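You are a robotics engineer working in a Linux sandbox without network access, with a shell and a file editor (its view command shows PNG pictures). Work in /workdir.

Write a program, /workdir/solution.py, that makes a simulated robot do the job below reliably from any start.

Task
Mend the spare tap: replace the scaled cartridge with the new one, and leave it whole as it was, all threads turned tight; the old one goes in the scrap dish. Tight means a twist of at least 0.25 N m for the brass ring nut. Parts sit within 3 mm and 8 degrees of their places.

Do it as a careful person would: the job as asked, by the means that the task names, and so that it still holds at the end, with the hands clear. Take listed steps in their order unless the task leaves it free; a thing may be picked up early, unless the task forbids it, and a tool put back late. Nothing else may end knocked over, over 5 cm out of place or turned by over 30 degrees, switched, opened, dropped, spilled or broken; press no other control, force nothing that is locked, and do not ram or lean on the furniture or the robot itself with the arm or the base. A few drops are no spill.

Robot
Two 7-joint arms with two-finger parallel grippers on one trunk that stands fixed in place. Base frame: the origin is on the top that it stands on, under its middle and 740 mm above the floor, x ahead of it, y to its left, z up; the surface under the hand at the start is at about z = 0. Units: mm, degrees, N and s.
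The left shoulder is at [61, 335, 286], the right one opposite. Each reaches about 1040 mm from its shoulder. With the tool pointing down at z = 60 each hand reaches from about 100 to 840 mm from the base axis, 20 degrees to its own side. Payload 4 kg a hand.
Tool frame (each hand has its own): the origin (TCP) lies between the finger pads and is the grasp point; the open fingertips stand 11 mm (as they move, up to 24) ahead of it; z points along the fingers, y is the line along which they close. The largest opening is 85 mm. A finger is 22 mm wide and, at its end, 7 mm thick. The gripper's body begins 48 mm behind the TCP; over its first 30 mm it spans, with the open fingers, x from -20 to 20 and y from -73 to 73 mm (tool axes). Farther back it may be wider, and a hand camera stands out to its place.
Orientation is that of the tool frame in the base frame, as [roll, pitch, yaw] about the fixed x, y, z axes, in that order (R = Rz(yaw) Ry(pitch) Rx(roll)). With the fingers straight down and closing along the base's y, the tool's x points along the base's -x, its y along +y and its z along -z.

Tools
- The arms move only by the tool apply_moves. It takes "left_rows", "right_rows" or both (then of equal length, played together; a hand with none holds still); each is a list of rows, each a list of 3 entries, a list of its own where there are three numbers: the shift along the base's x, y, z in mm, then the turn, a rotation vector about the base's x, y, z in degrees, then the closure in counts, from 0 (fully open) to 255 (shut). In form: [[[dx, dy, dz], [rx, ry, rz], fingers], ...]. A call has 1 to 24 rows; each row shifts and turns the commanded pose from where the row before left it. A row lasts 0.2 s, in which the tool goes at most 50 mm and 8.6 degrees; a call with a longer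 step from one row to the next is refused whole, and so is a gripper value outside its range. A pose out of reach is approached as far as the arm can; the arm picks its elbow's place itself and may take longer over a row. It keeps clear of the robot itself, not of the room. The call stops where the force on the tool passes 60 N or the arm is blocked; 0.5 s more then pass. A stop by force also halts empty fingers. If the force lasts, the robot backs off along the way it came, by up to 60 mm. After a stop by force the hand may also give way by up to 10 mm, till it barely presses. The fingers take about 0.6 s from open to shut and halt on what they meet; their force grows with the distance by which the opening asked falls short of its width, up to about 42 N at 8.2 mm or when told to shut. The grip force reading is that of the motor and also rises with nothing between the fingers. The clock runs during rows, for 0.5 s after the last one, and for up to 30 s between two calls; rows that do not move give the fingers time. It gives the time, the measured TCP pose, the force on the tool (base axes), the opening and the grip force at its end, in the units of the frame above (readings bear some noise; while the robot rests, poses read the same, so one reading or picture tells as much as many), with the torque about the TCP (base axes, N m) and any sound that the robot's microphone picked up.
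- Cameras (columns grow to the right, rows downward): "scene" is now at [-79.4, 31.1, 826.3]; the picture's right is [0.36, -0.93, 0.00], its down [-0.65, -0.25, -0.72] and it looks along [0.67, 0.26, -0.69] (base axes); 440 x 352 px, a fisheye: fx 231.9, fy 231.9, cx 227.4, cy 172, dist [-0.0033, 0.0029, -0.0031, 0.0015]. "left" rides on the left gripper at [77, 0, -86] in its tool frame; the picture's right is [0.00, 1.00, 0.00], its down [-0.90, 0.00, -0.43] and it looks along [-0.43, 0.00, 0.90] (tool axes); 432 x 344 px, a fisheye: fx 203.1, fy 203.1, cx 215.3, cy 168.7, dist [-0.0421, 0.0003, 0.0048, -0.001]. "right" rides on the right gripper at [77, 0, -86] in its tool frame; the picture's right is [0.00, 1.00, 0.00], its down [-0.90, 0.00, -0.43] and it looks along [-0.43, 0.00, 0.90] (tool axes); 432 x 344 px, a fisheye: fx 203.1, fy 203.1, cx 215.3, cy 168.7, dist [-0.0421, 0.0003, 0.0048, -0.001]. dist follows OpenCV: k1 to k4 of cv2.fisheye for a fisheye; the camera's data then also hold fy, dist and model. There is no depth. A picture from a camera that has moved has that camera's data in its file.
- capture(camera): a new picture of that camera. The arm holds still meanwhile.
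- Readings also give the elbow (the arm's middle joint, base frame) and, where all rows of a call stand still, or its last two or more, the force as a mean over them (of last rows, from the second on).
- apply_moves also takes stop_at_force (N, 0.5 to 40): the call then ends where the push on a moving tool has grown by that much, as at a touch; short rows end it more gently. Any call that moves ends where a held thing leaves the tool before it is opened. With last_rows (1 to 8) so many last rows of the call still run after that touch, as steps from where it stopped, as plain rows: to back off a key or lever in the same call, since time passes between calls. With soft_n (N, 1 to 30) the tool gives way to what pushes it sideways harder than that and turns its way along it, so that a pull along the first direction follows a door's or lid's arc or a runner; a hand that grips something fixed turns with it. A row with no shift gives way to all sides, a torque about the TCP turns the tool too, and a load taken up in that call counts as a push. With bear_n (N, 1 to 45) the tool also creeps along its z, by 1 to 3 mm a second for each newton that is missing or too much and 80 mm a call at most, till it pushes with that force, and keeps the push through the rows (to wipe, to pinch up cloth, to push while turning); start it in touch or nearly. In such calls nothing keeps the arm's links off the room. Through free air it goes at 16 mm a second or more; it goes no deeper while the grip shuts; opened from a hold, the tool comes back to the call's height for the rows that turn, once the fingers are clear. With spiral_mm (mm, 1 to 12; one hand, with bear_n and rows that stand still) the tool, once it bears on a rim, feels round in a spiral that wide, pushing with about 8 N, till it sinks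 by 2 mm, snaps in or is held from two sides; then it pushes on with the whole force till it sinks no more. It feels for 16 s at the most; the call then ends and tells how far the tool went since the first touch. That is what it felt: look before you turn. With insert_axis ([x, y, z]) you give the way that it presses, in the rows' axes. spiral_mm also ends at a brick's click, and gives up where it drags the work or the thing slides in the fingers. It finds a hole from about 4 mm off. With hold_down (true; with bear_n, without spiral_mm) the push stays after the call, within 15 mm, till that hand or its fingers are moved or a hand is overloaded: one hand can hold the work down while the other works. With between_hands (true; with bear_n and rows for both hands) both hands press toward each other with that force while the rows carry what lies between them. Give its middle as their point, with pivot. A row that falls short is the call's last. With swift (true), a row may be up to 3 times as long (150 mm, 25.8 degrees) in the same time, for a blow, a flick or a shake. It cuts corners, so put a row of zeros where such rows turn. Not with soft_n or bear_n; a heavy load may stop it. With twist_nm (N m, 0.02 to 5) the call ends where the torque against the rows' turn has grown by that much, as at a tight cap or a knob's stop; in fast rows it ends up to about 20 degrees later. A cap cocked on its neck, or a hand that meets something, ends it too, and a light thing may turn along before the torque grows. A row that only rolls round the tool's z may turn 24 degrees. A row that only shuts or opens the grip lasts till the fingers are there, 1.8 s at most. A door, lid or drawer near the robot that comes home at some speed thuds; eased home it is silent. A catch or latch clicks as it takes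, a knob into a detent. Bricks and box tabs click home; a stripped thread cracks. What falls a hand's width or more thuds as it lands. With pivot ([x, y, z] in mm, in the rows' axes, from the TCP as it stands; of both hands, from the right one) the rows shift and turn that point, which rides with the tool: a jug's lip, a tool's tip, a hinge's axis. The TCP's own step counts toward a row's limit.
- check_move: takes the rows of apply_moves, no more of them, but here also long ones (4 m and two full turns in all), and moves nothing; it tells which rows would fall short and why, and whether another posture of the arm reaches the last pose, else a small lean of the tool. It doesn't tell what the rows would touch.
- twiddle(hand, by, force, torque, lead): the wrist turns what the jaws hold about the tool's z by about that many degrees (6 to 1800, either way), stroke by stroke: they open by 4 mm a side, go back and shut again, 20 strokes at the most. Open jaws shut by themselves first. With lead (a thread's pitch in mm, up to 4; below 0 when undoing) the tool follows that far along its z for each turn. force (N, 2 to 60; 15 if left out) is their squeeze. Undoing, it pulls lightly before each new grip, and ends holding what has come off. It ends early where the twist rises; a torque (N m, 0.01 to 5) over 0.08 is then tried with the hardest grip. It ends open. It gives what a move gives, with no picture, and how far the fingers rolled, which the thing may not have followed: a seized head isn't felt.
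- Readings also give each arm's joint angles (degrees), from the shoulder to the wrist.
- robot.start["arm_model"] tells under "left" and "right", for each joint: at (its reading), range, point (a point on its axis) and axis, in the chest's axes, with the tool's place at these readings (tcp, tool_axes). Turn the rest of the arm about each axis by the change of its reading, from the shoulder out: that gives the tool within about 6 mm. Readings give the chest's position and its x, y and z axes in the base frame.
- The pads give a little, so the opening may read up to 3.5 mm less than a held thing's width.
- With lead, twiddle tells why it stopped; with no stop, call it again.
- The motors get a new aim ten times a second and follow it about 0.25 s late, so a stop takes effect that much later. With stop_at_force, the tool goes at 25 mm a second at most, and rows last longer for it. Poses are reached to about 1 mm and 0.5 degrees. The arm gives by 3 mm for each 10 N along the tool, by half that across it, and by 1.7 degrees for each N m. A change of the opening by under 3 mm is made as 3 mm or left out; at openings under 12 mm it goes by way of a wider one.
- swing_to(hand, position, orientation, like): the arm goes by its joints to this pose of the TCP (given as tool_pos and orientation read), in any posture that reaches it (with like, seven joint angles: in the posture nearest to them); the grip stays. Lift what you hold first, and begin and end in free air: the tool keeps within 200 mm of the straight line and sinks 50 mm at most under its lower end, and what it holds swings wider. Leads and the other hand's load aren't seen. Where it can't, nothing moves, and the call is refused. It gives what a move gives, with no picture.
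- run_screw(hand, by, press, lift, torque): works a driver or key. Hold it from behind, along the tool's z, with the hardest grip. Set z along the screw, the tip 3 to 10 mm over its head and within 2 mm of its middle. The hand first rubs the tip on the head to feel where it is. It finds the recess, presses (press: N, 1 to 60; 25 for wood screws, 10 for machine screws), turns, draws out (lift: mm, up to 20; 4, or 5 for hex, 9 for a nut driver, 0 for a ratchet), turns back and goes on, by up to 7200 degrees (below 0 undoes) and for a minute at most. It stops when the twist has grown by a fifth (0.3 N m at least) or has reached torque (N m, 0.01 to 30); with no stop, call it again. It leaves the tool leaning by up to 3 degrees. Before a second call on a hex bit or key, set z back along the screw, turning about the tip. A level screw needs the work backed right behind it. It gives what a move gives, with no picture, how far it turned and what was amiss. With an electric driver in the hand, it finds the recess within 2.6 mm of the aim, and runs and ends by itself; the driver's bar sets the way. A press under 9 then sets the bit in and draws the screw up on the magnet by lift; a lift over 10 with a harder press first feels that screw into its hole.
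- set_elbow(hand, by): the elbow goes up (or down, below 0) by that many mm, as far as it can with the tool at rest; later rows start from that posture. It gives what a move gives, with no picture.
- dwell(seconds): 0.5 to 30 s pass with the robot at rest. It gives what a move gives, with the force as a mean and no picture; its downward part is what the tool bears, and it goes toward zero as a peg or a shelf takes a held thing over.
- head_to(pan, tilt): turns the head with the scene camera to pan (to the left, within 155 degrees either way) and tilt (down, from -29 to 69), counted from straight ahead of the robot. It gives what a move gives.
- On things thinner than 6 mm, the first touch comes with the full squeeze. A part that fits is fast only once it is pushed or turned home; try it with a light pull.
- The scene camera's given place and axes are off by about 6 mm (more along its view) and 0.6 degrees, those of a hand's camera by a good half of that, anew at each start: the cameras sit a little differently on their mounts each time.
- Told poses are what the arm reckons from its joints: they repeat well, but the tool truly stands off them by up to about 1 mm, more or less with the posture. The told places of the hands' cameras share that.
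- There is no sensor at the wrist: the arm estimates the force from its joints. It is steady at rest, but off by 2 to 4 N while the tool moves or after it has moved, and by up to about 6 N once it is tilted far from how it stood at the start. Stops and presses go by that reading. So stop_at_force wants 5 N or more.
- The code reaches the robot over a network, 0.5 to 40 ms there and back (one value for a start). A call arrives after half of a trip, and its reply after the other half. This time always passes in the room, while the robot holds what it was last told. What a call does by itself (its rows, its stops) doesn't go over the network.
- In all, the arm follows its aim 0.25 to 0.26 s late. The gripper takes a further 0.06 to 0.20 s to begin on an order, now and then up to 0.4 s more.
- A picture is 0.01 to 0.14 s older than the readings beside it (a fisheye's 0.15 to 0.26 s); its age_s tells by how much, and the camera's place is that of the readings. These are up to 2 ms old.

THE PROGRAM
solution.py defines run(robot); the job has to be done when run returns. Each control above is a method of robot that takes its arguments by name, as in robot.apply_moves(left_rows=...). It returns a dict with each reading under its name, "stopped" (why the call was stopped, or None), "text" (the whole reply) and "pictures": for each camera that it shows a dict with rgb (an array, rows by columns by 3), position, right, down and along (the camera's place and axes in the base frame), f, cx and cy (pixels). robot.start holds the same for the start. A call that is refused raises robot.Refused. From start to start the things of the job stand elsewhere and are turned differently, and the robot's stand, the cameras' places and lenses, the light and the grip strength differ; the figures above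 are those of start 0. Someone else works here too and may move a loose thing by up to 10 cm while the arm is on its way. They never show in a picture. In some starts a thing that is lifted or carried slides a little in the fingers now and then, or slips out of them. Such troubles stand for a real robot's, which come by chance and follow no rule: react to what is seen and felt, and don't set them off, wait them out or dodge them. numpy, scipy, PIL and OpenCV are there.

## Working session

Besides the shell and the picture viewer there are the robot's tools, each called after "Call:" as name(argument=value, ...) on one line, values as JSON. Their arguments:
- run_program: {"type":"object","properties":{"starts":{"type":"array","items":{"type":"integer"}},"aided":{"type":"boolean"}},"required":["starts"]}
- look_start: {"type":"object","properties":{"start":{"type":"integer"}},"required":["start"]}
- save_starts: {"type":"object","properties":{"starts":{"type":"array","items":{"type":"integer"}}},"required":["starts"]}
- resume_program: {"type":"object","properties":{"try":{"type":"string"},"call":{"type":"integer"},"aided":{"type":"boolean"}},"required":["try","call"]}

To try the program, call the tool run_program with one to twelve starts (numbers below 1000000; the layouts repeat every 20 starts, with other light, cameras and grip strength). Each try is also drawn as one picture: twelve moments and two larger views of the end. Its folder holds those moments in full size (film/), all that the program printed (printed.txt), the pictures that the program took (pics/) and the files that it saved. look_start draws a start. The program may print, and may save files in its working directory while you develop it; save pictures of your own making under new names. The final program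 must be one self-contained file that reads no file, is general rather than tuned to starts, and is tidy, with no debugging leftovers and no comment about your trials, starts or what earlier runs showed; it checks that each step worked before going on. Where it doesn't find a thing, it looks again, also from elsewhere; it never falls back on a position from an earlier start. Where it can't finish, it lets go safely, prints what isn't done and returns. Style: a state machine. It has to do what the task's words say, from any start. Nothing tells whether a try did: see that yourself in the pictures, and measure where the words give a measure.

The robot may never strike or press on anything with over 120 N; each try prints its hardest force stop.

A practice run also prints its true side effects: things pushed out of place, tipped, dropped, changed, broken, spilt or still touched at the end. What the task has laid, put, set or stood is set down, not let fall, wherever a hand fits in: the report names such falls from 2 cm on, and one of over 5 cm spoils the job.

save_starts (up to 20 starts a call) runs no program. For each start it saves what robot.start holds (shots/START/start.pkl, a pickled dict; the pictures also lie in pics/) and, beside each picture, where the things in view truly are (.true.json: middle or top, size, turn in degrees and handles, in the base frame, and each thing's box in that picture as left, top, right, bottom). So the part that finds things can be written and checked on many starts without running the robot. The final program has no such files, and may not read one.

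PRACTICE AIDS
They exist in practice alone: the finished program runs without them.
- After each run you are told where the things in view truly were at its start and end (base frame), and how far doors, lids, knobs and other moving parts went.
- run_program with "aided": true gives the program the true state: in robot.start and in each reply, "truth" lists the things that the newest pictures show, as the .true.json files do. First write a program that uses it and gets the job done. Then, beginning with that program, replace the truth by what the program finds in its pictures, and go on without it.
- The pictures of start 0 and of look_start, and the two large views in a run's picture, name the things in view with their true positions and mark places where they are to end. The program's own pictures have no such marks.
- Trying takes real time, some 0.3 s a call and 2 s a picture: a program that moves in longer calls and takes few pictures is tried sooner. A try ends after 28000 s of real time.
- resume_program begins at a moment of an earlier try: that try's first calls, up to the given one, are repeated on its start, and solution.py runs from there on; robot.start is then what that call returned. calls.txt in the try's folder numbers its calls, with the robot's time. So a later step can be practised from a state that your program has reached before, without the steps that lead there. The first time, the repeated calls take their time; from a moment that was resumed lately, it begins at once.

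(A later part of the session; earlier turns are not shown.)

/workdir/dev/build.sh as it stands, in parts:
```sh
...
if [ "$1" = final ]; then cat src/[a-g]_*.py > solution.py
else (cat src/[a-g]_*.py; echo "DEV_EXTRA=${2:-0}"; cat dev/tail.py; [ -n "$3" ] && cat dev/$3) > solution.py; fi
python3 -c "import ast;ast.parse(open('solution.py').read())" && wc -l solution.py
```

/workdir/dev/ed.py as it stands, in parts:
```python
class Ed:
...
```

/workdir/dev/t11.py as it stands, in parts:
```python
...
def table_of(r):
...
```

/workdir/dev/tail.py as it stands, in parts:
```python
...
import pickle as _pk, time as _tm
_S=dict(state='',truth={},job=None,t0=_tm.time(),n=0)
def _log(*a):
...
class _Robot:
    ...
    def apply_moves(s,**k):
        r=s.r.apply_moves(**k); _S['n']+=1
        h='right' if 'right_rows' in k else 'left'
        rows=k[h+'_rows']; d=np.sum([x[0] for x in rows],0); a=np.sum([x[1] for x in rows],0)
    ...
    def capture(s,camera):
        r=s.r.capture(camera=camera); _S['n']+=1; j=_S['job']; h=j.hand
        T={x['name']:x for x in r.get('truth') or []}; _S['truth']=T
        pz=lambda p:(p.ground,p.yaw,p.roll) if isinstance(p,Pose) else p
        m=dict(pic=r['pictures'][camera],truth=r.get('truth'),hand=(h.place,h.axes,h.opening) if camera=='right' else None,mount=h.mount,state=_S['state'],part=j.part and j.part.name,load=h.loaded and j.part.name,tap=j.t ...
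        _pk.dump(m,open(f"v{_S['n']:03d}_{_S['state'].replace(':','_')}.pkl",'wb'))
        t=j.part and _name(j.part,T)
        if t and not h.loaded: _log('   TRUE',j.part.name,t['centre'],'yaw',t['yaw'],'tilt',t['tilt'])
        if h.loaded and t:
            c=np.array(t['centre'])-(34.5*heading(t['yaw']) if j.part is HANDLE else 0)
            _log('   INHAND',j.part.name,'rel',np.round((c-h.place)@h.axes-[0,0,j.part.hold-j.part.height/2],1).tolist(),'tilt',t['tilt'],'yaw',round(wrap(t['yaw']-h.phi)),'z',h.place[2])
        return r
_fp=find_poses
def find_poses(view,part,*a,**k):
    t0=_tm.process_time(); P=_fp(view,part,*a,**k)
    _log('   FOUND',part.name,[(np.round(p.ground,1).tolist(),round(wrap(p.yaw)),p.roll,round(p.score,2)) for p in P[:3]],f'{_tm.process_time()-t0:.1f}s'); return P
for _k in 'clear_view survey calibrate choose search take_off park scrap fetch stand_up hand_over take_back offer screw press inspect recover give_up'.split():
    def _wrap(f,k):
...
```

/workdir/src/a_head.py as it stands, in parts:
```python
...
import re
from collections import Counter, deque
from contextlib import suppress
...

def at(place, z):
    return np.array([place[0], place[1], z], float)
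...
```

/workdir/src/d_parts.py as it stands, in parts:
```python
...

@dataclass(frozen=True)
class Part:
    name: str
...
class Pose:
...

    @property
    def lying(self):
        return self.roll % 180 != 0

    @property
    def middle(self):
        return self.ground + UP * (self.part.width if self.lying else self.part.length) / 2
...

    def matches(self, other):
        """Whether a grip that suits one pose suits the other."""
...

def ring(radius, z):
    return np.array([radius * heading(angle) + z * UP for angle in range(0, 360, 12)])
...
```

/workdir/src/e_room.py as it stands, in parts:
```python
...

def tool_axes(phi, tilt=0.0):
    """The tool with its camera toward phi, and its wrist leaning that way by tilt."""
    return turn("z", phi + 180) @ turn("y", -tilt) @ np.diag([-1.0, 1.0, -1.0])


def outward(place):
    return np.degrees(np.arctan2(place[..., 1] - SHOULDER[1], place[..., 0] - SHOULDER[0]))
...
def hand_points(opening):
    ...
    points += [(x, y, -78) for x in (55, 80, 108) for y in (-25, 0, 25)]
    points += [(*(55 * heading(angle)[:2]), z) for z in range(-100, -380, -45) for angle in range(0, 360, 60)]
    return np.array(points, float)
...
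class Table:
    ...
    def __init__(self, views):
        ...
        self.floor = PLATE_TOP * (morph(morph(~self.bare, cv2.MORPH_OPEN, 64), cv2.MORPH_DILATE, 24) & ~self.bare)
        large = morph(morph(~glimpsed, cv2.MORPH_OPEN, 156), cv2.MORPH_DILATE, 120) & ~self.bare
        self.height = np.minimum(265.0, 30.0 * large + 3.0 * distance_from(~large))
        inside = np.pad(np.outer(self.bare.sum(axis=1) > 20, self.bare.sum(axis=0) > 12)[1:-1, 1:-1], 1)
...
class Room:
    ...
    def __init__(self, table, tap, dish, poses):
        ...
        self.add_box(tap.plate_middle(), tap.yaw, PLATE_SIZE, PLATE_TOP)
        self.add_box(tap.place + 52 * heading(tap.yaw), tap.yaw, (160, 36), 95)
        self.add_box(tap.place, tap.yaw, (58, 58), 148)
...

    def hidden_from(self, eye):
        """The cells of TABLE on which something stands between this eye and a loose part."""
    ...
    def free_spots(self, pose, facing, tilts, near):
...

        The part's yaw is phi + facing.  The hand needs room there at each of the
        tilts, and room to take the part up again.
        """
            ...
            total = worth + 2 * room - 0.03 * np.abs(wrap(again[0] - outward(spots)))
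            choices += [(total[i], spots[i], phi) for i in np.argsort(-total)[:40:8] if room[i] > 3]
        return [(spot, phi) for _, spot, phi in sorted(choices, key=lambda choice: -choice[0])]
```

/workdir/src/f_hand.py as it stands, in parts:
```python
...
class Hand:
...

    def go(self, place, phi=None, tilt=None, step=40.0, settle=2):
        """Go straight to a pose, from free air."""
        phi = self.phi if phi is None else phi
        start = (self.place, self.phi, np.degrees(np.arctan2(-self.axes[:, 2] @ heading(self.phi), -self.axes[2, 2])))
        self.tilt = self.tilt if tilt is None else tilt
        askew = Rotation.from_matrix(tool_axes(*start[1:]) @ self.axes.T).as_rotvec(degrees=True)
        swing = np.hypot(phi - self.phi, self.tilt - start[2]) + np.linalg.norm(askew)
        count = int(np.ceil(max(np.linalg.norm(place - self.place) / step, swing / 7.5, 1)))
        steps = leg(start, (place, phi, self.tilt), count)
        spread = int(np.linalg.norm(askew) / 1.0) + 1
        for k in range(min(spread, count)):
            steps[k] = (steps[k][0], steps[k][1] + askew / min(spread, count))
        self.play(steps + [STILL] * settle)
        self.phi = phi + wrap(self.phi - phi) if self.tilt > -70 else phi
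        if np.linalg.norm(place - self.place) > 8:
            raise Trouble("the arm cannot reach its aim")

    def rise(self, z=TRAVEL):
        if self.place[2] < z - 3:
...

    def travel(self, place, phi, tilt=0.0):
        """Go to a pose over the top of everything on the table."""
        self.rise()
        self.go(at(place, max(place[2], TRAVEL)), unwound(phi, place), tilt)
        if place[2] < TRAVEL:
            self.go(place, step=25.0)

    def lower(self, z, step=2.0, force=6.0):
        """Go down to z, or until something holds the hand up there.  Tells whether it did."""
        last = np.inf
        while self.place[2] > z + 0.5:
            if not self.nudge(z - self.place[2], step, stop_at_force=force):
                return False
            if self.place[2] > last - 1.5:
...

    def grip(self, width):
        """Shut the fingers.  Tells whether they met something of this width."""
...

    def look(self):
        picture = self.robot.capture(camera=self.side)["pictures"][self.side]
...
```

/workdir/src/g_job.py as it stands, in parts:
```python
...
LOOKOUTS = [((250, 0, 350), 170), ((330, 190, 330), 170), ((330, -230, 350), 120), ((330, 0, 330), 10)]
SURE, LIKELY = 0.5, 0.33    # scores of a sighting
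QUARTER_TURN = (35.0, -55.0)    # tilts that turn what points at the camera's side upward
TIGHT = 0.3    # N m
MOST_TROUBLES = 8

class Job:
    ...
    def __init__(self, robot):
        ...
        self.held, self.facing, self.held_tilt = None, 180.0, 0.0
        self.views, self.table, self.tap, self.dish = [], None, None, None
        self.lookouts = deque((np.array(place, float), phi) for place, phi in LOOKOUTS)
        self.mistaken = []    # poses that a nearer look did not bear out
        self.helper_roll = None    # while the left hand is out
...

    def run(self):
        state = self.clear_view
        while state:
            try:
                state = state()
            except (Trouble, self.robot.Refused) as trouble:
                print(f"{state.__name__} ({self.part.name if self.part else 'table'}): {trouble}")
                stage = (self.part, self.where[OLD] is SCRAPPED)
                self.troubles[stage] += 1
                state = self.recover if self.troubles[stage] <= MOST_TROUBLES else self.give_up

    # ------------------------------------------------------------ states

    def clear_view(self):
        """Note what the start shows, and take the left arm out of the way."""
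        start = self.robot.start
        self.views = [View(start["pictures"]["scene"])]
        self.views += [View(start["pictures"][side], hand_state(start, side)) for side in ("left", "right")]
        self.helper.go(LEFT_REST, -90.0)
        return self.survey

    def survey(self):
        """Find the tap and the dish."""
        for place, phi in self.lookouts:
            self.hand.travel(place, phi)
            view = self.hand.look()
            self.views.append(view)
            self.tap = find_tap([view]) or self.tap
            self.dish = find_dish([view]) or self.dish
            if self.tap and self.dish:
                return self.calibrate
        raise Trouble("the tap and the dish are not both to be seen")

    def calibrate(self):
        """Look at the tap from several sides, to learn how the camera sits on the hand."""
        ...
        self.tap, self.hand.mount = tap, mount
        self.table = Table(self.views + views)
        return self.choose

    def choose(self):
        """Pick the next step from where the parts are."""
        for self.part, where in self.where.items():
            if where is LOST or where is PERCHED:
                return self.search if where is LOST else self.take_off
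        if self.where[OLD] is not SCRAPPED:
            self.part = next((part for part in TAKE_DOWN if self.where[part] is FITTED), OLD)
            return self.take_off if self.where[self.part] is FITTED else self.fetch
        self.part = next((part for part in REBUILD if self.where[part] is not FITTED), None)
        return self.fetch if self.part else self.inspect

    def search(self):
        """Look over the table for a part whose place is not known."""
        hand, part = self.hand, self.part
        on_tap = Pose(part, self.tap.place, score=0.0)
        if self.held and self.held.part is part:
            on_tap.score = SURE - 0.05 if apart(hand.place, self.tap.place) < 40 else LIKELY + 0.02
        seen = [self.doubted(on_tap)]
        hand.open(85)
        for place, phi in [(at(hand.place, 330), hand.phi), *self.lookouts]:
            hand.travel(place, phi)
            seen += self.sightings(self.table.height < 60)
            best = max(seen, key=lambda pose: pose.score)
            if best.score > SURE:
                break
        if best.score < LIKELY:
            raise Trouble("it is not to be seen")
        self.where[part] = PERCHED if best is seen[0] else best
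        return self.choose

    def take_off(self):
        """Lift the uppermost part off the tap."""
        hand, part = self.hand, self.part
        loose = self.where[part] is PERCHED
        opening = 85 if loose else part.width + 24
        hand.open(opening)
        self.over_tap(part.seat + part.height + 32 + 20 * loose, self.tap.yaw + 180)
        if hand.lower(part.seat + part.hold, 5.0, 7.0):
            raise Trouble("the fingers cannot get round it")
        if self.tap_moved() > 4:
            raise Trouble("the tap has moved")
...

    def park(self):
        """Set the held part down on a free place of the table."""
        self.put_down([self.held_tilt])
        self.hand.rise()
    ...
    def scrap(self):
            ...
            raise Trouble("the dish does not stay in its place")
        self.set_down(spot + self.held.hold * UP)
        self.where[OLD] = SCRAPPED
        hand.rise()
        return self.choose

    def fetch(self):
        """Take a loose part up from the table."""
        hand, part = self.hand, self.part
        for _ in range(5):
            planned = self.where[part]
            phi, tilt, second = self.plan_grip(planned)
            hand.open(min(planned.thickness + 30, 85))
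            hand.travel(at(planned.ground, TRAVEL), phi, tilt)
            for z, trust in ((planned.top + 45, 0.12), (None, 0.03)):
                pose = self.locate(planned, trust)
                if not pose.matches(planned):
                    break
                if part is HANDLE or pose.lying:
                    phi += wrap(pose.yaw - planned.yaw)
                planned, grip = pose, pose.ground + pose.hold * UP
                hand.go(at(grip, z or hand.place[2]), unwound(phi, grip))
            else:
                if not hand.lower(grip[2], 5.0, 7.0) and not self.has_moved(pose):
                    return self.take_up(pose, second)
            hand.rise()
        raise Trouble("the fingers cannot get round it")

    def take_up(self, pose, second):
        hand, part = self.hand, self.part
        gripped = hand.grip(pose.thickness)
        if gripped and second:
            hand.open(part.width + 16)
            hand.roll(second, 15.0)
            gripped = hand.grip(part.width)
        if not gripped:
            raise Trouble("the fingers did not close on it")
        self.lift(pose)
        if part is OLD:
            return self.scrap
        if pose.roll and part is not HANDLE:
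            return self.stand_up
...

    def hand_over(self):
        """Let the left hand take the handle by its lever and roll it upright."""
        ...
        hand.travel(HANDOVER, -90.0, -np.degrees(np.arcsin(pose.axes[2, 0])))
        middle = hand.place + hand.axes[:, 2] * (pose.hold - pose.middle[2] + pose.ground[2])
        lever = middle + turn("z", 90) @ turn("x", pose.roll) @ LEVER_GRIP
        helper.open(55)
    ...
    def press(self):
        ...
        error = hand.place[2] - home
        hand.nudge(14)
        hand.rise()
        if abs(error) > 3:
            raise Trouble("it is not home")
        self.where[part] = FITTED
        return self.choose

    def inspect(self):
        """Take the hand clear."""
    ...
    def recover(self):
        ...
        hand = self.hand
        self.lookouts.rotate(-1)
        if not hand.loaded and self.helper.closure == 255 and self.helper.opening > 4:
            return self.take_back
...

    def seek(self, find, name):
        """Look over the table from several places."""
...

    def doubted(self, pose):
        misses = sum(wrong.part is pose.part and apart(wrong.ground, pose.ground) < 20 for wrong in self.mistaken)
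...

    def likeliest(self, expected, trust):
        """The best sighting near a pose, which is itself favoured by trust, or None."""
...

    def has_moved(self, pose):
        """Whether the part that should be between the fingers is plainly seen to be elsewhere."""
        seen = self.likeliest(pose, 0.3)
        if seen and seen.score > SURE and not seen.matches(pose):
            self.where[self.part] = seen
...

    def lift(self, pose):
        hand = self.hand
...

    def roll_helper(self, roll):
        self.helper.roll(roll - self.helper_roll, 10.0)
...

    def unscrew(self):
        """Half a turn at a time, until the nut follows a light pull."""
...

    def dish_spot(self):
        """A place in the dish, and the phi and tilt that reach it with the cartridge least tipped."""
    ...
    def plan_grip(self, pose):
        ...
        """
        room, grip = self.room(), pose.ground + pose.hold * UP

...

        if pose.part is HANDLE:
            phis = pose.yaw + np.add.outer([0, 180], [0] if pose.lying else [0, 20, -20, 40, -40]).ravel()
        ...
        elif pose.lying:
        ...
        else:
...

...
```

View /workdir/pics/a.png

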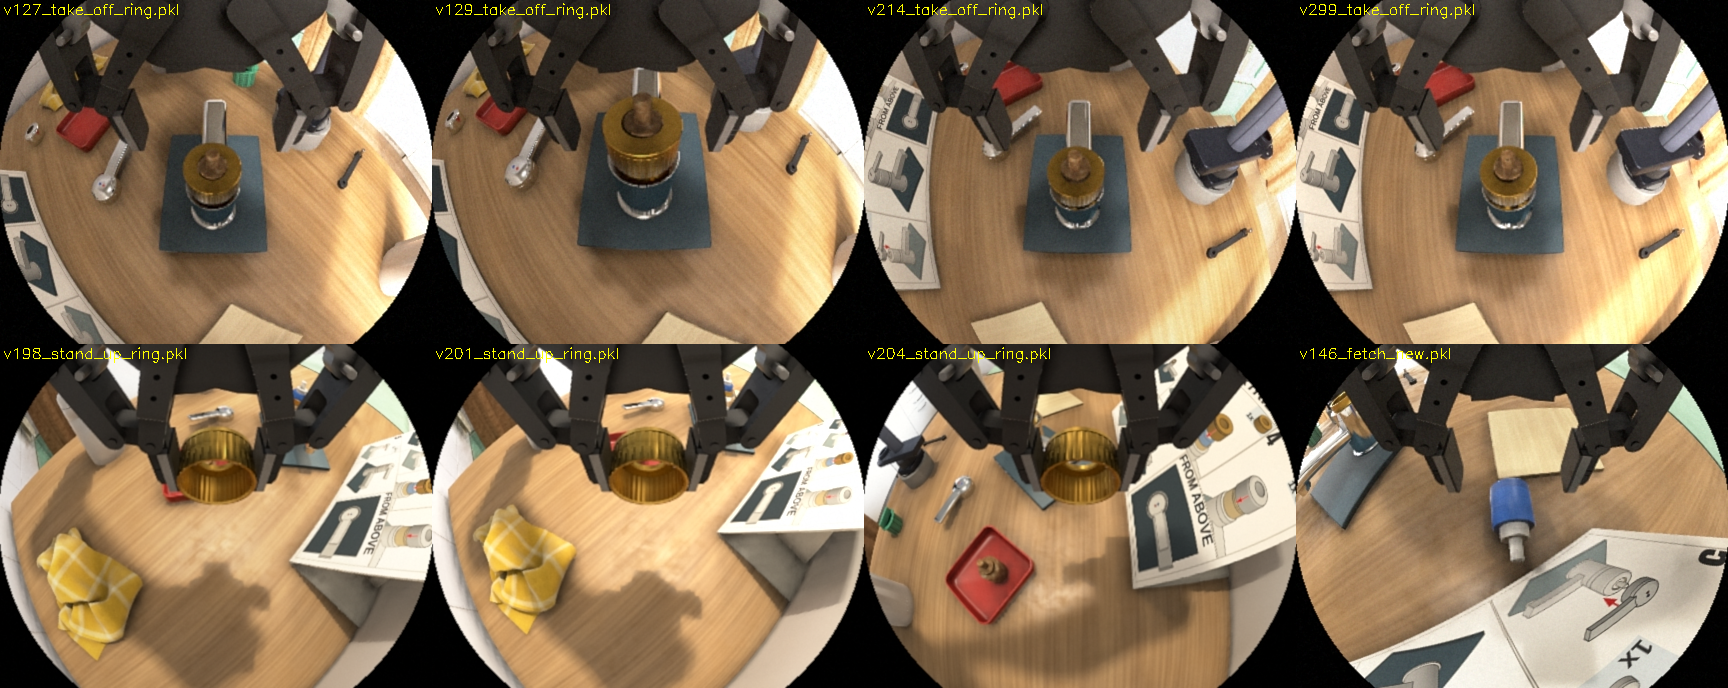

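```bash
cd /workdir && python3 - <<'E'
import sys; sys.path.insert(0,'dev')
from ed import Ed
with Ed('src/e_room.py') as e:
    e.rep("        large = morph(morph(~glimpsed, cv2.MORPH_OPEN, 156), cv2.MORPH_DILATE, 120) & ~self.bare\n",
"        large = morph(morph(~glimpsed, cv2.MORPH_OPEN, 156), cv2.MORPH_DILATE, 120) & morph(~self.bare, cv2.MORPH_OPEN, 100)\n        large = morph(large, cv2.MORPH_DILATE, 16) & ~self.bare\n")
    e.rep("self.add_box(tap.place + 52 * heading(tap.yaw), tap.yaw, (160, 36), 95)","self.add_box(tap.place + 70 * heading(tap.yaw), tap.yaw, (140, 38), 98)")
    e.rep("for z in range(-100, -380, -45) for angle in range(0, 360, 60)]","for z in range(-80, -380, -30) for angle in range(0, 360, 45)]")
E
cat > dev/t17.py <<'E'
from t11 import *
ims=[]
for r in sorted(glob.glob('runs/024_start*'))+sorted(glob.glob('runs/023_start*')):
    fs=sorted(glob.glob(r+'/v*take_off_scaled*.pkl')) or sorted(glob.glob(r+'/v*take_off*.pkl'))[-1:]
    d=pickle.load(open(fs[0],'rb')); tb=table_of(r); tap=Tap(*d['tap']); dish=Dish(*d['dish'])
    poses={p:Pose(p,np.array(w[0]),w[1],w[2]) for p in (HANDLE,DOME,NUT,NEW) for w in [d['where'][p.name]] if not isinstance(w,str)}
    room=Room(tb,tap,dish,[q for p,q in poses.items() if p is not NUT])
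    spots=TABLE.points(0)[::3,::3].reshape(-1,3); ar=room.gap(spots[:,None])-26; spots=spots[ar>12]
    G={(phi,t):room.hand_gap(spots+33*UP,phi,t,68) for phi in np.arange(0,360,15.) for t in (35,0,-55,-45,45)}
    def best(ts): 
        A=np.array([np.min([G[phi,t] for t in ts],axis=0) for phi in np.arange(0,360,15.)]); return A
    A=best((35,0,-55))
    print(r[5:],'both',A.max().round(),(A>15).sum(),'| -55',(best((0,-55))>15).sum(),'| 35',(best((0,35))>15).sum(),'| 45s',(best((45,0,-45))>15).sum())
    h=np.clip(room.height,0,300)/300; im=np.dstack([h*255,h*255*(room.height<800),(room.height>0)*160]).astype(np.uint8)
    for s,a,b in zip(spots,A.max(0),best((0,-55)).max(0)):
        if b>15: im[TABLE.disc(s,5)]=(0,255,0) if a>15 else (0,90,0)
    ims.append(np.ascontiguousarray(im[::-1,::-1])); cv2.putText(ims[-1],r[14:],(2,14),0,0.5,(0,255,0),1)
mont(ims,'pics/a.png',6,1)
E
rm -f pics/a.png; time python3 dev/t17.py
```

```text
024_start101 both 13.0 0 | -55 39 | 35 70 | 45s 0
024_start105 both 32.0 35 | -55 119 | 35 416 | 45s 10
024_start106 both 20.0 3 | -55 21 | 35 166 | 45s 1
024_start107 both 22.0 5 | -55 35 | 35 118 | 45s 0
024_start109 both 28.0 22 | -55 429 | 35 863 | 45s 10
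024_start110 both 12.0 0 | -55 173 | 35 434 | 45s 1
024_start111 both 33.0 42 | -55 492 | 35 1143 | 45s 24
024_start112 both 32.0 47 | -55 278 | 35 820 | 45s 20
024_start114 both 20.0 3 | -55 118 | 35 546 | 45s 0
024_start115 both 17.0 1 | -55 56 | 35 327 | 45s 0
024_start117 both 4.0 0 | -55 175 | 35 391 | 45s 0
024_start119 both 26.0 15 | -55 158 | 35 386 | 45s 8
023_start0 both 18.0 1 | -55 135 | 35 427 | 45s 2
023_start11 both 28.0 21 | -55 142 | 35 346 | 45s 11
023_start18 both 11.0 0 | -55 14 | 35 197 | 45s 1
023_start4 both 26.0 41 | -55 299 | 35 947 | 45s 42
real	0m19.316s
user	0m19.172s
sys	0m0.149s
```

View /workdir/pics/a.png

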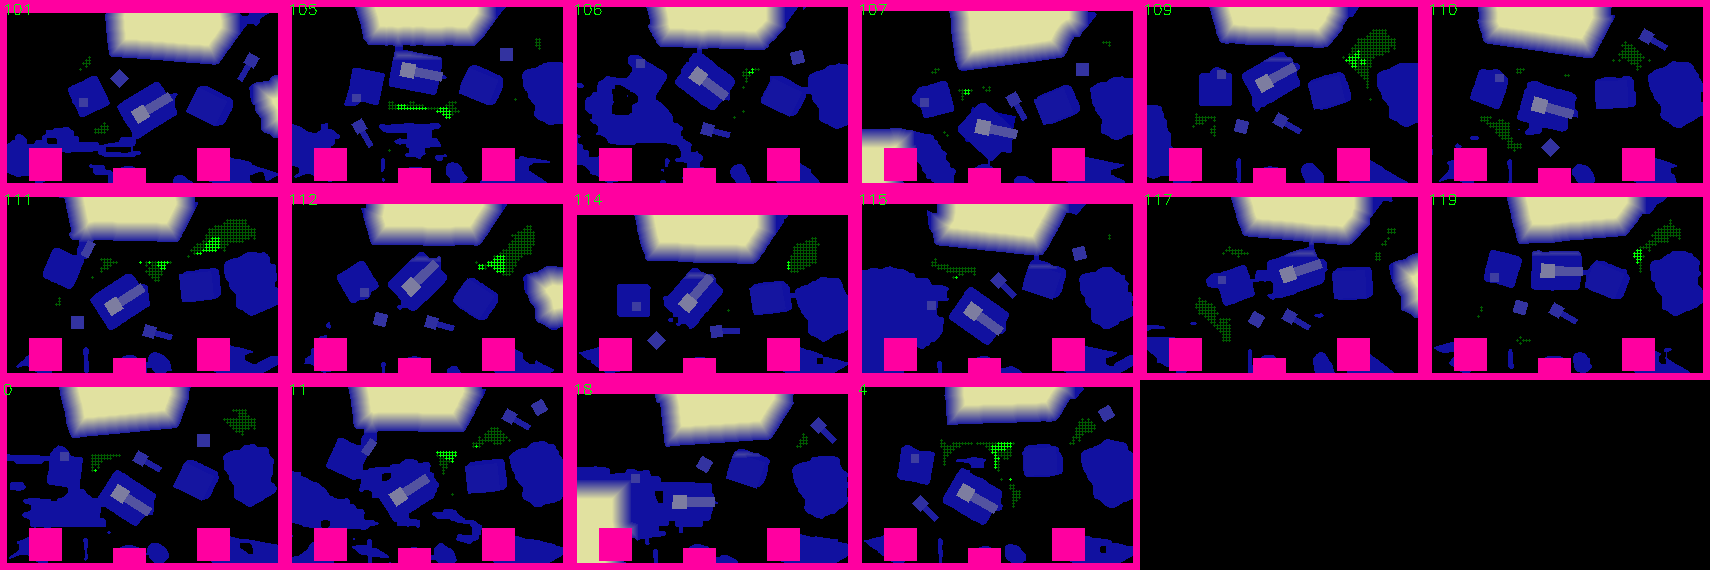

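```bash
cd /workdir && python3 - <<'E'
import sys; sys.path.insert(0,'dev')
from ed import Ed
with Ed('src/d_parts.py') as e:
    e.between("    @property\n    def hold(self):","    @property\n    def top",'''    @property
    def hold(self):
        """The TCP's height over the ground.  The old cartridge is taken low down, as its roll is hard to see."""
        return self.part.width / 2 + 10 if self.lying or self.part is OLD and self.ground[2] < OLD.seat else self.part.hold

''')
    e.rep('''    def matches(self, other):''','''    def grip(self, phi, tilt):
        """Where the TCP goes to hold the part with the tool at these angles."""
        depth = self.ground[2] + self.hold - self.middle[2]
        return self.middle - max(depth, fingertip(self.thickness) - 6 if tilt else 0) * tool_axes(phi, tilt)[:, 2]

    def matches(self, other):''')
    e.s+='''

def changed(view, before):
    """The cells of TABLE near which two views from the same place differ."""
    points = TABLE.points(Patch.LEVEL)
    steps = [view.read(getattr(view, name), points) - before.read(getattr(before, name), points)
             for name in ("shade", "ruddy", "sallow")]
    change = sum(np.abs(step - cv2.GaussianBlur(step, (0, 0), 10)) for step in steps)
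    return cv2.GaussianBlur(change, (0, 0), 2.5) > 0.1
'''
with Ed('src/e_room.py') as e:
    e.between("def tool_axes(","def outward","")
    e.rep('''The part's yaw is phi + facing.  The hand needs room there at each of the
        tilts, and room to take the part up again.''','''The part's yaw is phi + facing.  The hand needs room there at each of the
        tilts, and room to take the part up again from above.''')
    e.rep("if room[i] > 3]","if room[i] > (8 if any(tilts) else 3)]")
with Ed('src/a_head.py') as e:
    e.rep("def at(place","""def tool_axes(phi, tilt=0.0):
    \"\"\"The tool pointing down with its camera toward phi, and its wrist leaning that way by tilt.\"\"\"
    return turn("z", phi + 180) @ turn("y", -tilt) @ np.diag([-1.0, 1.0, -1.0])


def at(place""")
    e.rep("from collections import Counter, deque","from collections import Counter")
with Ed('src/f_hand.py') as e:
    e.between("    def go(self","    def rise",'''    def go(self, place, phi=None, tilt=None, step=40.0, settle=2):
        """Go straight to a pose, from free air."""
        phi = self.phi if phi is None else phi
        self.tilt = self.tilt if tilt is None else tilt
        for _ in range(2):
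            start = (self.place, self.phi, np.degrees(np.arctan2(-self.axes[:, 2] @ heading(self.phi), -self.axes[2, 2])))
            askew = Rotation.from_matrix(tool_axes(*start[1:]) @ self.axes.T).as_rotvec(degrees=True)
            swing = np.hypot(phi - self.phi, self.tilt - start[2]) + np.linalg.norm(askew)
            count = int(np.ceil(max(np.linalg.norm(place - self.place) / step, swing / 7.5, 1)))
            spread = min(int(np.linalg.norm(askew)) + 1, count)
            self.play([(shift, spin + askew / spread * (k < spread))
                       for k, (shift, spin) in enumerate(leg(start, (place, phi, self.tilt), count))] + [STILL] * settle)
            self.phi = phi + wrap(self.phi - phi) if self.tilt > -70 else phi
            if np.linalg.norm(place - self.place) < 8:
                return
        raise Trouble("the arm cannot reach its aim")

''')
    e.between("    def travel(self","    def lower",'''    def travel(self, place, phi, tilt=0.0):
        """Go to a pose over the top of everything on the table, upright where the arm's reach allows."""
        self.rise()
        above, phi = at(place, max(place[2], TRAVEL)), unwound(phi, place)
        if self.tilt and in_reach(self.place, self.phi):
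            self.go(self.place, tilt=0.0, settle=0)
        if tilt and in_reach(above, phi):
            self.go(above, phi, 0.0, settle=0)
        self.go(above, phi, tilt)
        if place[2] < TRAVEL:
            self.go(place, step=25.0)

''')
    e.between("    def grip(self","    def look",'''    def grip(self, width, more=2.2):
        """Shut the fingers.  Tells whether they met something of this width, or up to so much more."""
        self.closure = 255
        self.rest(1)
        return -3.0 < self.opening - width < more

''')
with Ed('src/g_job.py') as e:
    e.rep("SURE, LIKELY = 0.5, 0.33","SURE, LIKELY = 0.55, 0.33")
    e.rep("MOST_TROUBLES = 8","MOST_TROUBLES, MOST_STEPS = 10, 200")
    e.between("        self.views, self.table","        self.mistaken","        self.table, self.tap, self.dish = None, None, None\n        self.views, self.surveyed = [], {}\n")
    e.between("    def run(self):","    # ------------------------------------------------------------ states",'''    def run(self):
        state = self.clear_view
        for _ in range(MOST_STEPS):
            try:
                state = state()
            except (Trouble, self.robot.Refused) as trouble:
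                print(f"{state.__name__} ({self.part.name if self.part else 'table'}): {trouble}")
                self.troubles[self.stage()] += 1
                if self.troubles[self.stage()] > MOST_TROUBLES:
                    break
                state = self.recover
            if state is None:
                return
        self.give_up()

    def stage(self):
        return self.part, self.where[OLD] is SCRAPPED

    def due(self):
        """The part to be moved next, or None when all are where they belong."""
        if self.where[OLD] is not SCRAPPED:
            return next((part for part in TAKE_DOWN if self.where[part] is FITTED), OLD)
        return next((part for part in REBUILD if self.where[part] is not FITTED), None)

''')
    e.between("    def survey(self):","    def calibrate",'''    def survey(self):
        """Look over the table, and find the tap and the dish."""
        for lookout in LOOKOUTS:
            self.look_out(lookout)
            self.surveyed[lookout] = self.hand.look()
        views = list(self.surveyed.values())
        self.tap, self.dish = find_tap(views), find_dish(views)
        if not (self.tap and self.dish):
            raise Trouble("the tap and the dish are not both to be seen")
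        return self.calibrate

''')
    e.rep("        self.table = Table(self.views + views)\n","        for view in self.surveyed.values():\n            view.remount(mount)\n        self.table = Table([*self.views, *self.surveyed.values(), *views[:2]])\n")
    e.between("    def choose(self):","    def park(self):",'''    def choose(self):
        """Pick the next step from where the parts are."""
        for self.part, where in self.where.items():
            if where is LOST or where is PERCHED:
                return self.search if where is LOST else self.pick_off
        self.part = self.due()
        if self.part is None:
            return self.finish
        return self.take_off if self.where[self.part] is FITTED else self.fetch

    def search(self):
        """Look over the table for a part whose place is not known."""
        hand, part = self.hand, self.part
        handled = self.held is not None and self.held.part is part
        hunch = handled * (SURE if apart(hand.place, self.tap.place) < 40 else LIKELY + 0.02)
        seen = [self.doubted(Pose(part, self.tap.place, score=hunch))]
        hand.open(85)
        for lookout in sorted(LOOKOUTS, key=lambda lookout: apart(lookout[0], hand.place)):
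            self.look_out(lookout)
            view = hand.look()
            seen += self.sightings(view, (self.table.height < 60) & (part is NEW or changed(view, self.surveyed[lookout])))
            best = max(seen, key=lambda pose: pose.score)
            if best.score > SURE:
                break
        if best.score < LIKELY:
            raise Trouble("it is not to be seen")
        self.where[part] = PERCHED if best is seen[0] else best
        return self.fetch if handled and best is not seen[0] else self.choose

    def take_off(self):
        """Lift the uppermost part off the tap."""
        hand, part = self.hand, self.part
        hand.open(part.width + 24)
        self.over_tap(part.seat + part.height + 32, self.tap.yaw + 180)
        if hand.lower(part.seat + part.hold, 5.0, 7.0):
            raise Trouble("the fingers cannot get round it")
        if self.tap_moved() > 4:
            raise Trouble("the tap has moved")
        hand.go(at(self.tap.place, part.seat + part.hold))
        if not hand.grip(part.width):
            raise Trouble("the fingers did not close on it")
        self.where[part] = PERCHED
        if part is NUT:
            self.unscrew(0.0)
        return self.draw_off()

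    def pick_off(self):
        """Take a part that is loose on the tap, however it sits there."""
        hand, part = self.hand, self.part
        hand.open(85)
        self.over_tap(TRAVEL - 10, self.tap.yaw + 180)
        phi, low = hand.phi, max(part.seat + part.hold, NECK_CLEARED)
        quarter = 90.0 if phi < outward(self.tap.place) else -90.0
        for z, side in ((low, 0), (low, quarter), (low + 12, 0), (low + 24, quarter)):
            hand.go(at(self.tap.place, TRAVEL - 10), phi + side)
            if not hand.lower(z, 5.0, 7.0) and hand.grip(part.width, 15):
                break
            hand.open(85)
        else:
            self.lose(Pose(part, self.tap.place), "it is not on the tap")
        if part is not HANDLE:
            hand.open(85)
            hand.roll(quarter - 2 * side, 15.0)
            if not hand.grip(part.width, 15):
                raise Trouble("the fingers did not close on it")
        if part is NUT and not self.follows_pull():
            self.unscrew(THREAD_LENGTH)
        return self.draw_off()

    def draw_off(self):
        if self.hand.nudge(16, 3.0, stop_at_force=22):
            raise Trouble("it does not come off")
        self.lift(Pose(self.part, at(self.tap.place, self.part.seat), self.tap.yaw))
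        return self.scrap if self.part is OLD else self.park

''')
    e.rep("self.put_down([self.held_tilt])","self.put_down()")
    e.between("        self.set_down(spot + self.held.hold * UP)\n        self.where[OLD]","    def hand_over",'''        self.set_down(spot + self.held.hold * UP)
        hand.rise()
        if not holds_something(hand.look(), self.dish):
            raise Trouble("it is not in the dish")
        self.where[OLD] = SCRAPPED
        return self.choose

    def fetch(self):
        """Take a loose part up from the table."""
        hand, part = self.hand, self.part
        for _ in range(5):
            planned = self.where[part]
            phi, tilt, second = self.plan_grip(planned)
            hand.open(open_for(planned))
            hand.travel(at(planned.ground, TRAVEL), phi, tilt)
            for z, trust in ((planned.top + 45, 0.12), (None, 0.03)):
                pose = self.locate(planned, trust)
                if not pose.matches(planned):
                    break
                if part is HANDLE or pose.lying:
                    phi += wrap(pose.yaw - planned.yaw)
                planned, grip = pose, pose.grip(phi, tilt)
                hand.go(at(grip, z or hand.place[2]), unwound(phi, grip))
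            else:
                if not hand.lower(grip[2], 5.0, 7.0) and not self.has_moved(pose):
                    return self.take_up(pose, second)
            hand.rise()
        self.lose(planned, "the fingers cannot get round it")

    def take_up(self, pose, second):
        hand, part = self.hand, self.part
        gripped = hand.grip(pose.thickness, 35 if part is OLD else 2.2)
        if gripped and second:
            hand.open(part.width + 16)
            hand.roll(second, 15.0)
            gripped = hand.grip(part.width)
        if not gripped:
            self.lose(pose, "the fingers did not close on it")
        self.lift(pose)
        if part is OLD:
            return self.scrap
        if pose.roll and part is not HANDLE:
            return self.stand_up
        if pose.roll and second is not None:
            return self.hand_over
        return self.offer if second is not None and part is self.due() else self.park

    def stand_up(self):
        """Turn a round part a quarter toward upright: take it leaning one way, to set it down leaning the other."""
        hand, part = self.hand, self.part
        away = self.held.lying and self.held.axes[:, 2] @ heading(self.held.yaw - self.facing) < 0
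        first, last = QUARTER_TURN[::-1] if away else QUARTER_TURN
        pose = self.put_down(0.0, first)
        hand.go(pose.grip(hand.phi, first), tilt=first)
        if not hand.grip(part.width):
            raise Trouble("the fingers did not close on it")
        self.lift(Pose(part, pose.ground, hand.phi + 90, pose.roll - 90), last)
        return self.park

''')
    e.rep("        middle = hand.place + hand.axes[:, 2] * (pose.hold - pose.middle[2] + pose.ground[2])\n","        middle = hand.place + hand.axes[:, 2] * (pose.grip(0, 0) - pose.middle)[2]\n")
    e.rep("        hand.nudge(14)\n        hand.rise()\n        if abs(error) > 3:\n            raise Trouble(\"it is not home\")\n        self.where[part] = FITTED\n",
          "        if abs(error) > 3:\n            raise Trouble(\"it is not home\")\n        self.where[part] = FITTED\n        hand.nudge(14)\n        hand.rise()\n")
    e.rep("def inspect(self):","def finish(self):")
    e.rep("        self.lookouts.rotate(-1)\n","")
    e.between("    def seek(self","    def doubted",'''    def look_out(self, lookout):
        self.hand.travel(np.array(lookout[0], float), lookout[1])

    def seek(self, find, name):
        """Look over the table from several places."""
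        for lookout in LOOKOUTS:
            self.look_out(lookout)
            found = find(self.hand.look())
            if found:
                return found
        raise Trouble(f"the {name} is not to be seen")

    def sightings(self, view, within, clear=None):
        """The poses that a view bears out for the part on these cells of TABLE."""
        hidden = self.room().hidden_from(view.place, clear)
        return [self.doubted(pose) for pose in find_poses(view, self.part, hidden, within, self.table.floor)]

''')
    e.between("    def likeliest","    def has_moved",'''    def lose(self, pose, reason):
        self.where[self.part] = LOST
        self.mistaken.append(pose)
        raise Trouble(reason)

    def likeliest(self, expected, trust):
        """The best sighting near a pose, which is itself favoured by trust, or None."""
        def worth(pose):
            return pose.score + trust * (pose.roll == expected.roll and apart(pose.ground, expected.ground) < 12)

        poses = self.sightings(self.hand.look(), TABLE.disc(expected.ground, 130), expected.ground)
        return max((pose for pose in poses if worth(pose) > LIKELY + 0.05), key=worth, default=None)

    def locate(self, expected, trust):
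        """Find the part near where it is expected, with a second look from aside if need be."""
        hand = self.hand
        pose = self.likeliest(expected, trust)
        if not pose:
            hand.go(hand.place + 30 * UP - 40 * heading(hand.phi))
            pose = self.likeliest(expected, trust) or self.lose(expected, "it is not where it was")
        if pose.lying and expected.lying and self.part in (DOME, NUT):    # their two ends look much alike
            pose.yaw = expected.yaw + wrap(2 * (pose.yaw - expected.yaw)) / 2
        self.where[self.part] = pose
        return pose

''')
    e.rep("        if seen and seen.score > SURE and not seen.matches(pose):","        if seen and seen.score > SURE and (apart(seen.ground, pose.ground) > 12 or self.part is HANDLE and not seen.matches(pose)):")
    e.between("    def lift(self","    def roll_helper",'''    def lift(self, pose, tilt=None):
        """Carry up a part that is to be set down in this pose, with the tool's tilt as it is or as given."""
        hand = self.hand
        hand.loaded, self.where[self.part] = True, HELD
        self.held, self.facing, self.held_tilt = pose, pose.yaw - hand.phi, hand.tilt if tilt is None else tilt
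        hand.rise()

''')
    e.between("    def unscrew(self","    def dish_spot",'''    def follows_pull(self):
        hand = self.hand
        z = hand.place[2]
        if not hand.nudge(9, 3.0, stop_at_force=13) and hand.place[2] > z + 6:
            return True
        hand.nudge(z - hand.place[2] - 2)
        return False

    def unscrew(self, risen):
        """Half a turn at a time, drawing the nut up as it goes, until it follows a pull."""
        for _ in range(14):
            self.regrip_nut(min(risen, THREAD_LENGTH), -90)
            self.hand.nudge(1.5)
            self.hand.roll(180, 12.0)
            risen += THREAD_PITCH / 2
            if risen >= THREAD_LENGTH and self.follows_pull():
                return
        raise Trouble("it does not come free")

    def put_down(self, *tilts):
        """Set the held part down where the hand also has room at these other tilts."""
        hand, tilts = self.hand, (self.held_tilt, *tilts)
        for spot, phi in self.room().free_spots(self.held, self.facing, tilts, self.tap.place)[:30]:
            above, phi = at(spot, TRAVEL), unwound(phi, spot)
            pose = Pose(self.part, spot, phi + self.facing, self.held.roll)
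            if hand.reaches((above, phi, tilts[0]), *[(pose.grip(phi, tilt), phi, tilt) for tilt in tilts]):
                break
        else:
            raise Trouble("there is no free place for it")
        grip = pose.grip(phi, tilts[0])
        hand.travel(at(grip, TRAVEL), phi, tilts[0])
        try:
            self.set_down(grip)
        except Trouble:
            self.table.bare &= ~TABLE.disc(spot, 20)
            raise
        self.where[self.part] = pose
        return pose

    def set_down(self, place):
        """Lower the held part until it rests, with the TCP near this place, and let go."""
        hand = self.hand
        hand.go(place + 40 * UP, step=25.0)
        if not hand.lower(place[2] - 25) or hand.place[2] > place[2] + 32:
            raise Trouble("it finds no footing")
        hand.open(hand.opening + 16)

''')
    e.between("        room, grip = self.room(), pose.ground","        if pose.part is HANDLE:",'''        room, grip = self.room(), pose.grip(0, 0)

        def worth(phi, tilt):
            gap = room.hand_gap(pose.grip(phi, tilt), phi, tilt, open_for(pose))
            return float(gap) - 0.02 * abs(wrap(phi - outward(grip))) - 0.3 * abs(tilt)

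''')
    e.rep("        elif pose.lying:\n            phis, direct = pose.yaw + np.array([-90, 90]), []","        elif pose.lying:\n            phis, direct = pose.yaw + np.array([-90, 90]), []")
    e.rep("for phi in phis[:-6]]","for phi in phis[:-6] if pose.part is not OLD]")
    e.rep("        for _, phi, tilt, second in choices:\n","        skipped = min(self.troubles[self.stage()] // 2, len(choices) // 2)\n        for _, phi, tilt, second in choices[skipped:] + choices[:skipped]:\n")
    e.rep('''        raise Trouble("it is out of reach")''','''        self.lose(pose, "it is out of reach")''')
    e.rep("TIGHT = 0.3","NECK_CLEARED = 128.5    # the TCP's height at which shut fingertips pass over the tap's neck\nTIGHT = 0.3")
with Ed('src/d_parts.py') as e:
    e.rep("def ring(radius",'''def holds_something(view, dish):
    """Whether a patch of the dish's floor is covered."""
    points = TABLE.points(DISH_FLOOR + 12)[TABLE.box(dish.place, dish.yaw, np.array(DISH_SIZE) - 40)]
    return (view.read(view.red, points) < 0.3).sum() * TABLE.cell ** 2 > 400


def ring(radius''')
    e.rep("@dataclass\nclass Dish:",'''def open_for(pose):
    """The opening with which the fingers come down round a part."""
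    return 85.0 if pose.part is OLD else min(pose.thickness + 30, 85.0)


@dataclass
class Dish:''')
with Ed('src/e_room.py') as e:
    e.between("    def hidden_from","    def gap",'''    def hidden_from(self, eye, clear=None):
        """The cells of TABLE on which something stands between this eye and a loose part.

        Round a place known to be clear, only the tap counts.
        """
        points = TABLE.points(Patch.LEVEL)
        hidden = np.zeros(points.shape[:2], bool)
        for z in np.arange(36.0, min(eye[2] - 20, 270), 10.0):
            hidden |= self.screens[TABLE.index(points + (eye - points) * (z - Patch.LEVEL) / (eye[2] - Patch.LEVEL))] >= z
        if clear is not None:
            hidden &= ~TABLE.disc(clear, 30)
        return hidden | self.tap.hides(eye, points)

''')
with Ed('dev/tail.py') as e:
    e.rep("search take_off park","search take_off pick_off park"); e.rep("press inspect","press finish")
    e.rep("        r=s.r.apply_moves(**k); _S['n']+=1\n",'''        j=_S['job']
        if DEV_EXTRA and j.hand.loaded and 'right_rows' in k and len(k)==1 and _S.get('load')!=id(j.held):
            _S['load']=id(j.held); _S['keep']=j.held; _S['at']=None
            rng=_S.setdefault('rng',np.random.default_rng(int(abs(s.start['right_tool_pos'][0]*1000+s.start['pictures']['right']['rgb'].sum()))+DEV_EXTRA))
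            c=_S.setdefault('slips',Counter())
            if c[j.stage()]<1 and sum(c.values())<SLIPS and rng.random()<SLIP_P[j.part.name.split()[0]]: _S['at']=int(rng.choice([1,2,3,5,7,9,12])); c[j.stage()]+=1
        if DEV_EXTRA and j.hand.loaded and _S.get('at') is not None and 'right_rows' in k and len(k)==1:
            rows=k['right_rows']; n=_S['at']; _S['at']-=len(rows)
            if n<=len(rows):
                _S['at']=None; z=[[0,0,0],[0,0,0]]
                s.r.apply_moves(right_rows=rows[:max(n,1)]+[z+[int(3*(85.1-j.hand.opening-5))]]*3); _S['n']+=1; _log('>>> INJECTED SLIP')
                s.r.apply_moves(right_rows=[z+[int(3*(85.1-j.hand.opening-5))]]); k=dict(right_rows=[z+[255]])
        r=s.r.apply_moves(**k); _S['n']+=1
''')
    e.rep("_S=dict(","SLIPS=4; SLIP_P=dict(handle=.35,dome=.35,ring=.4,scaled=.9,new=.5)\n_S=dict(")
E
sed -n '/def take_up/,/def stand_up/p' src/g_job.py >/dev/null; bash dev/build.sh dev 1
```

```text
1519 solution.py
```

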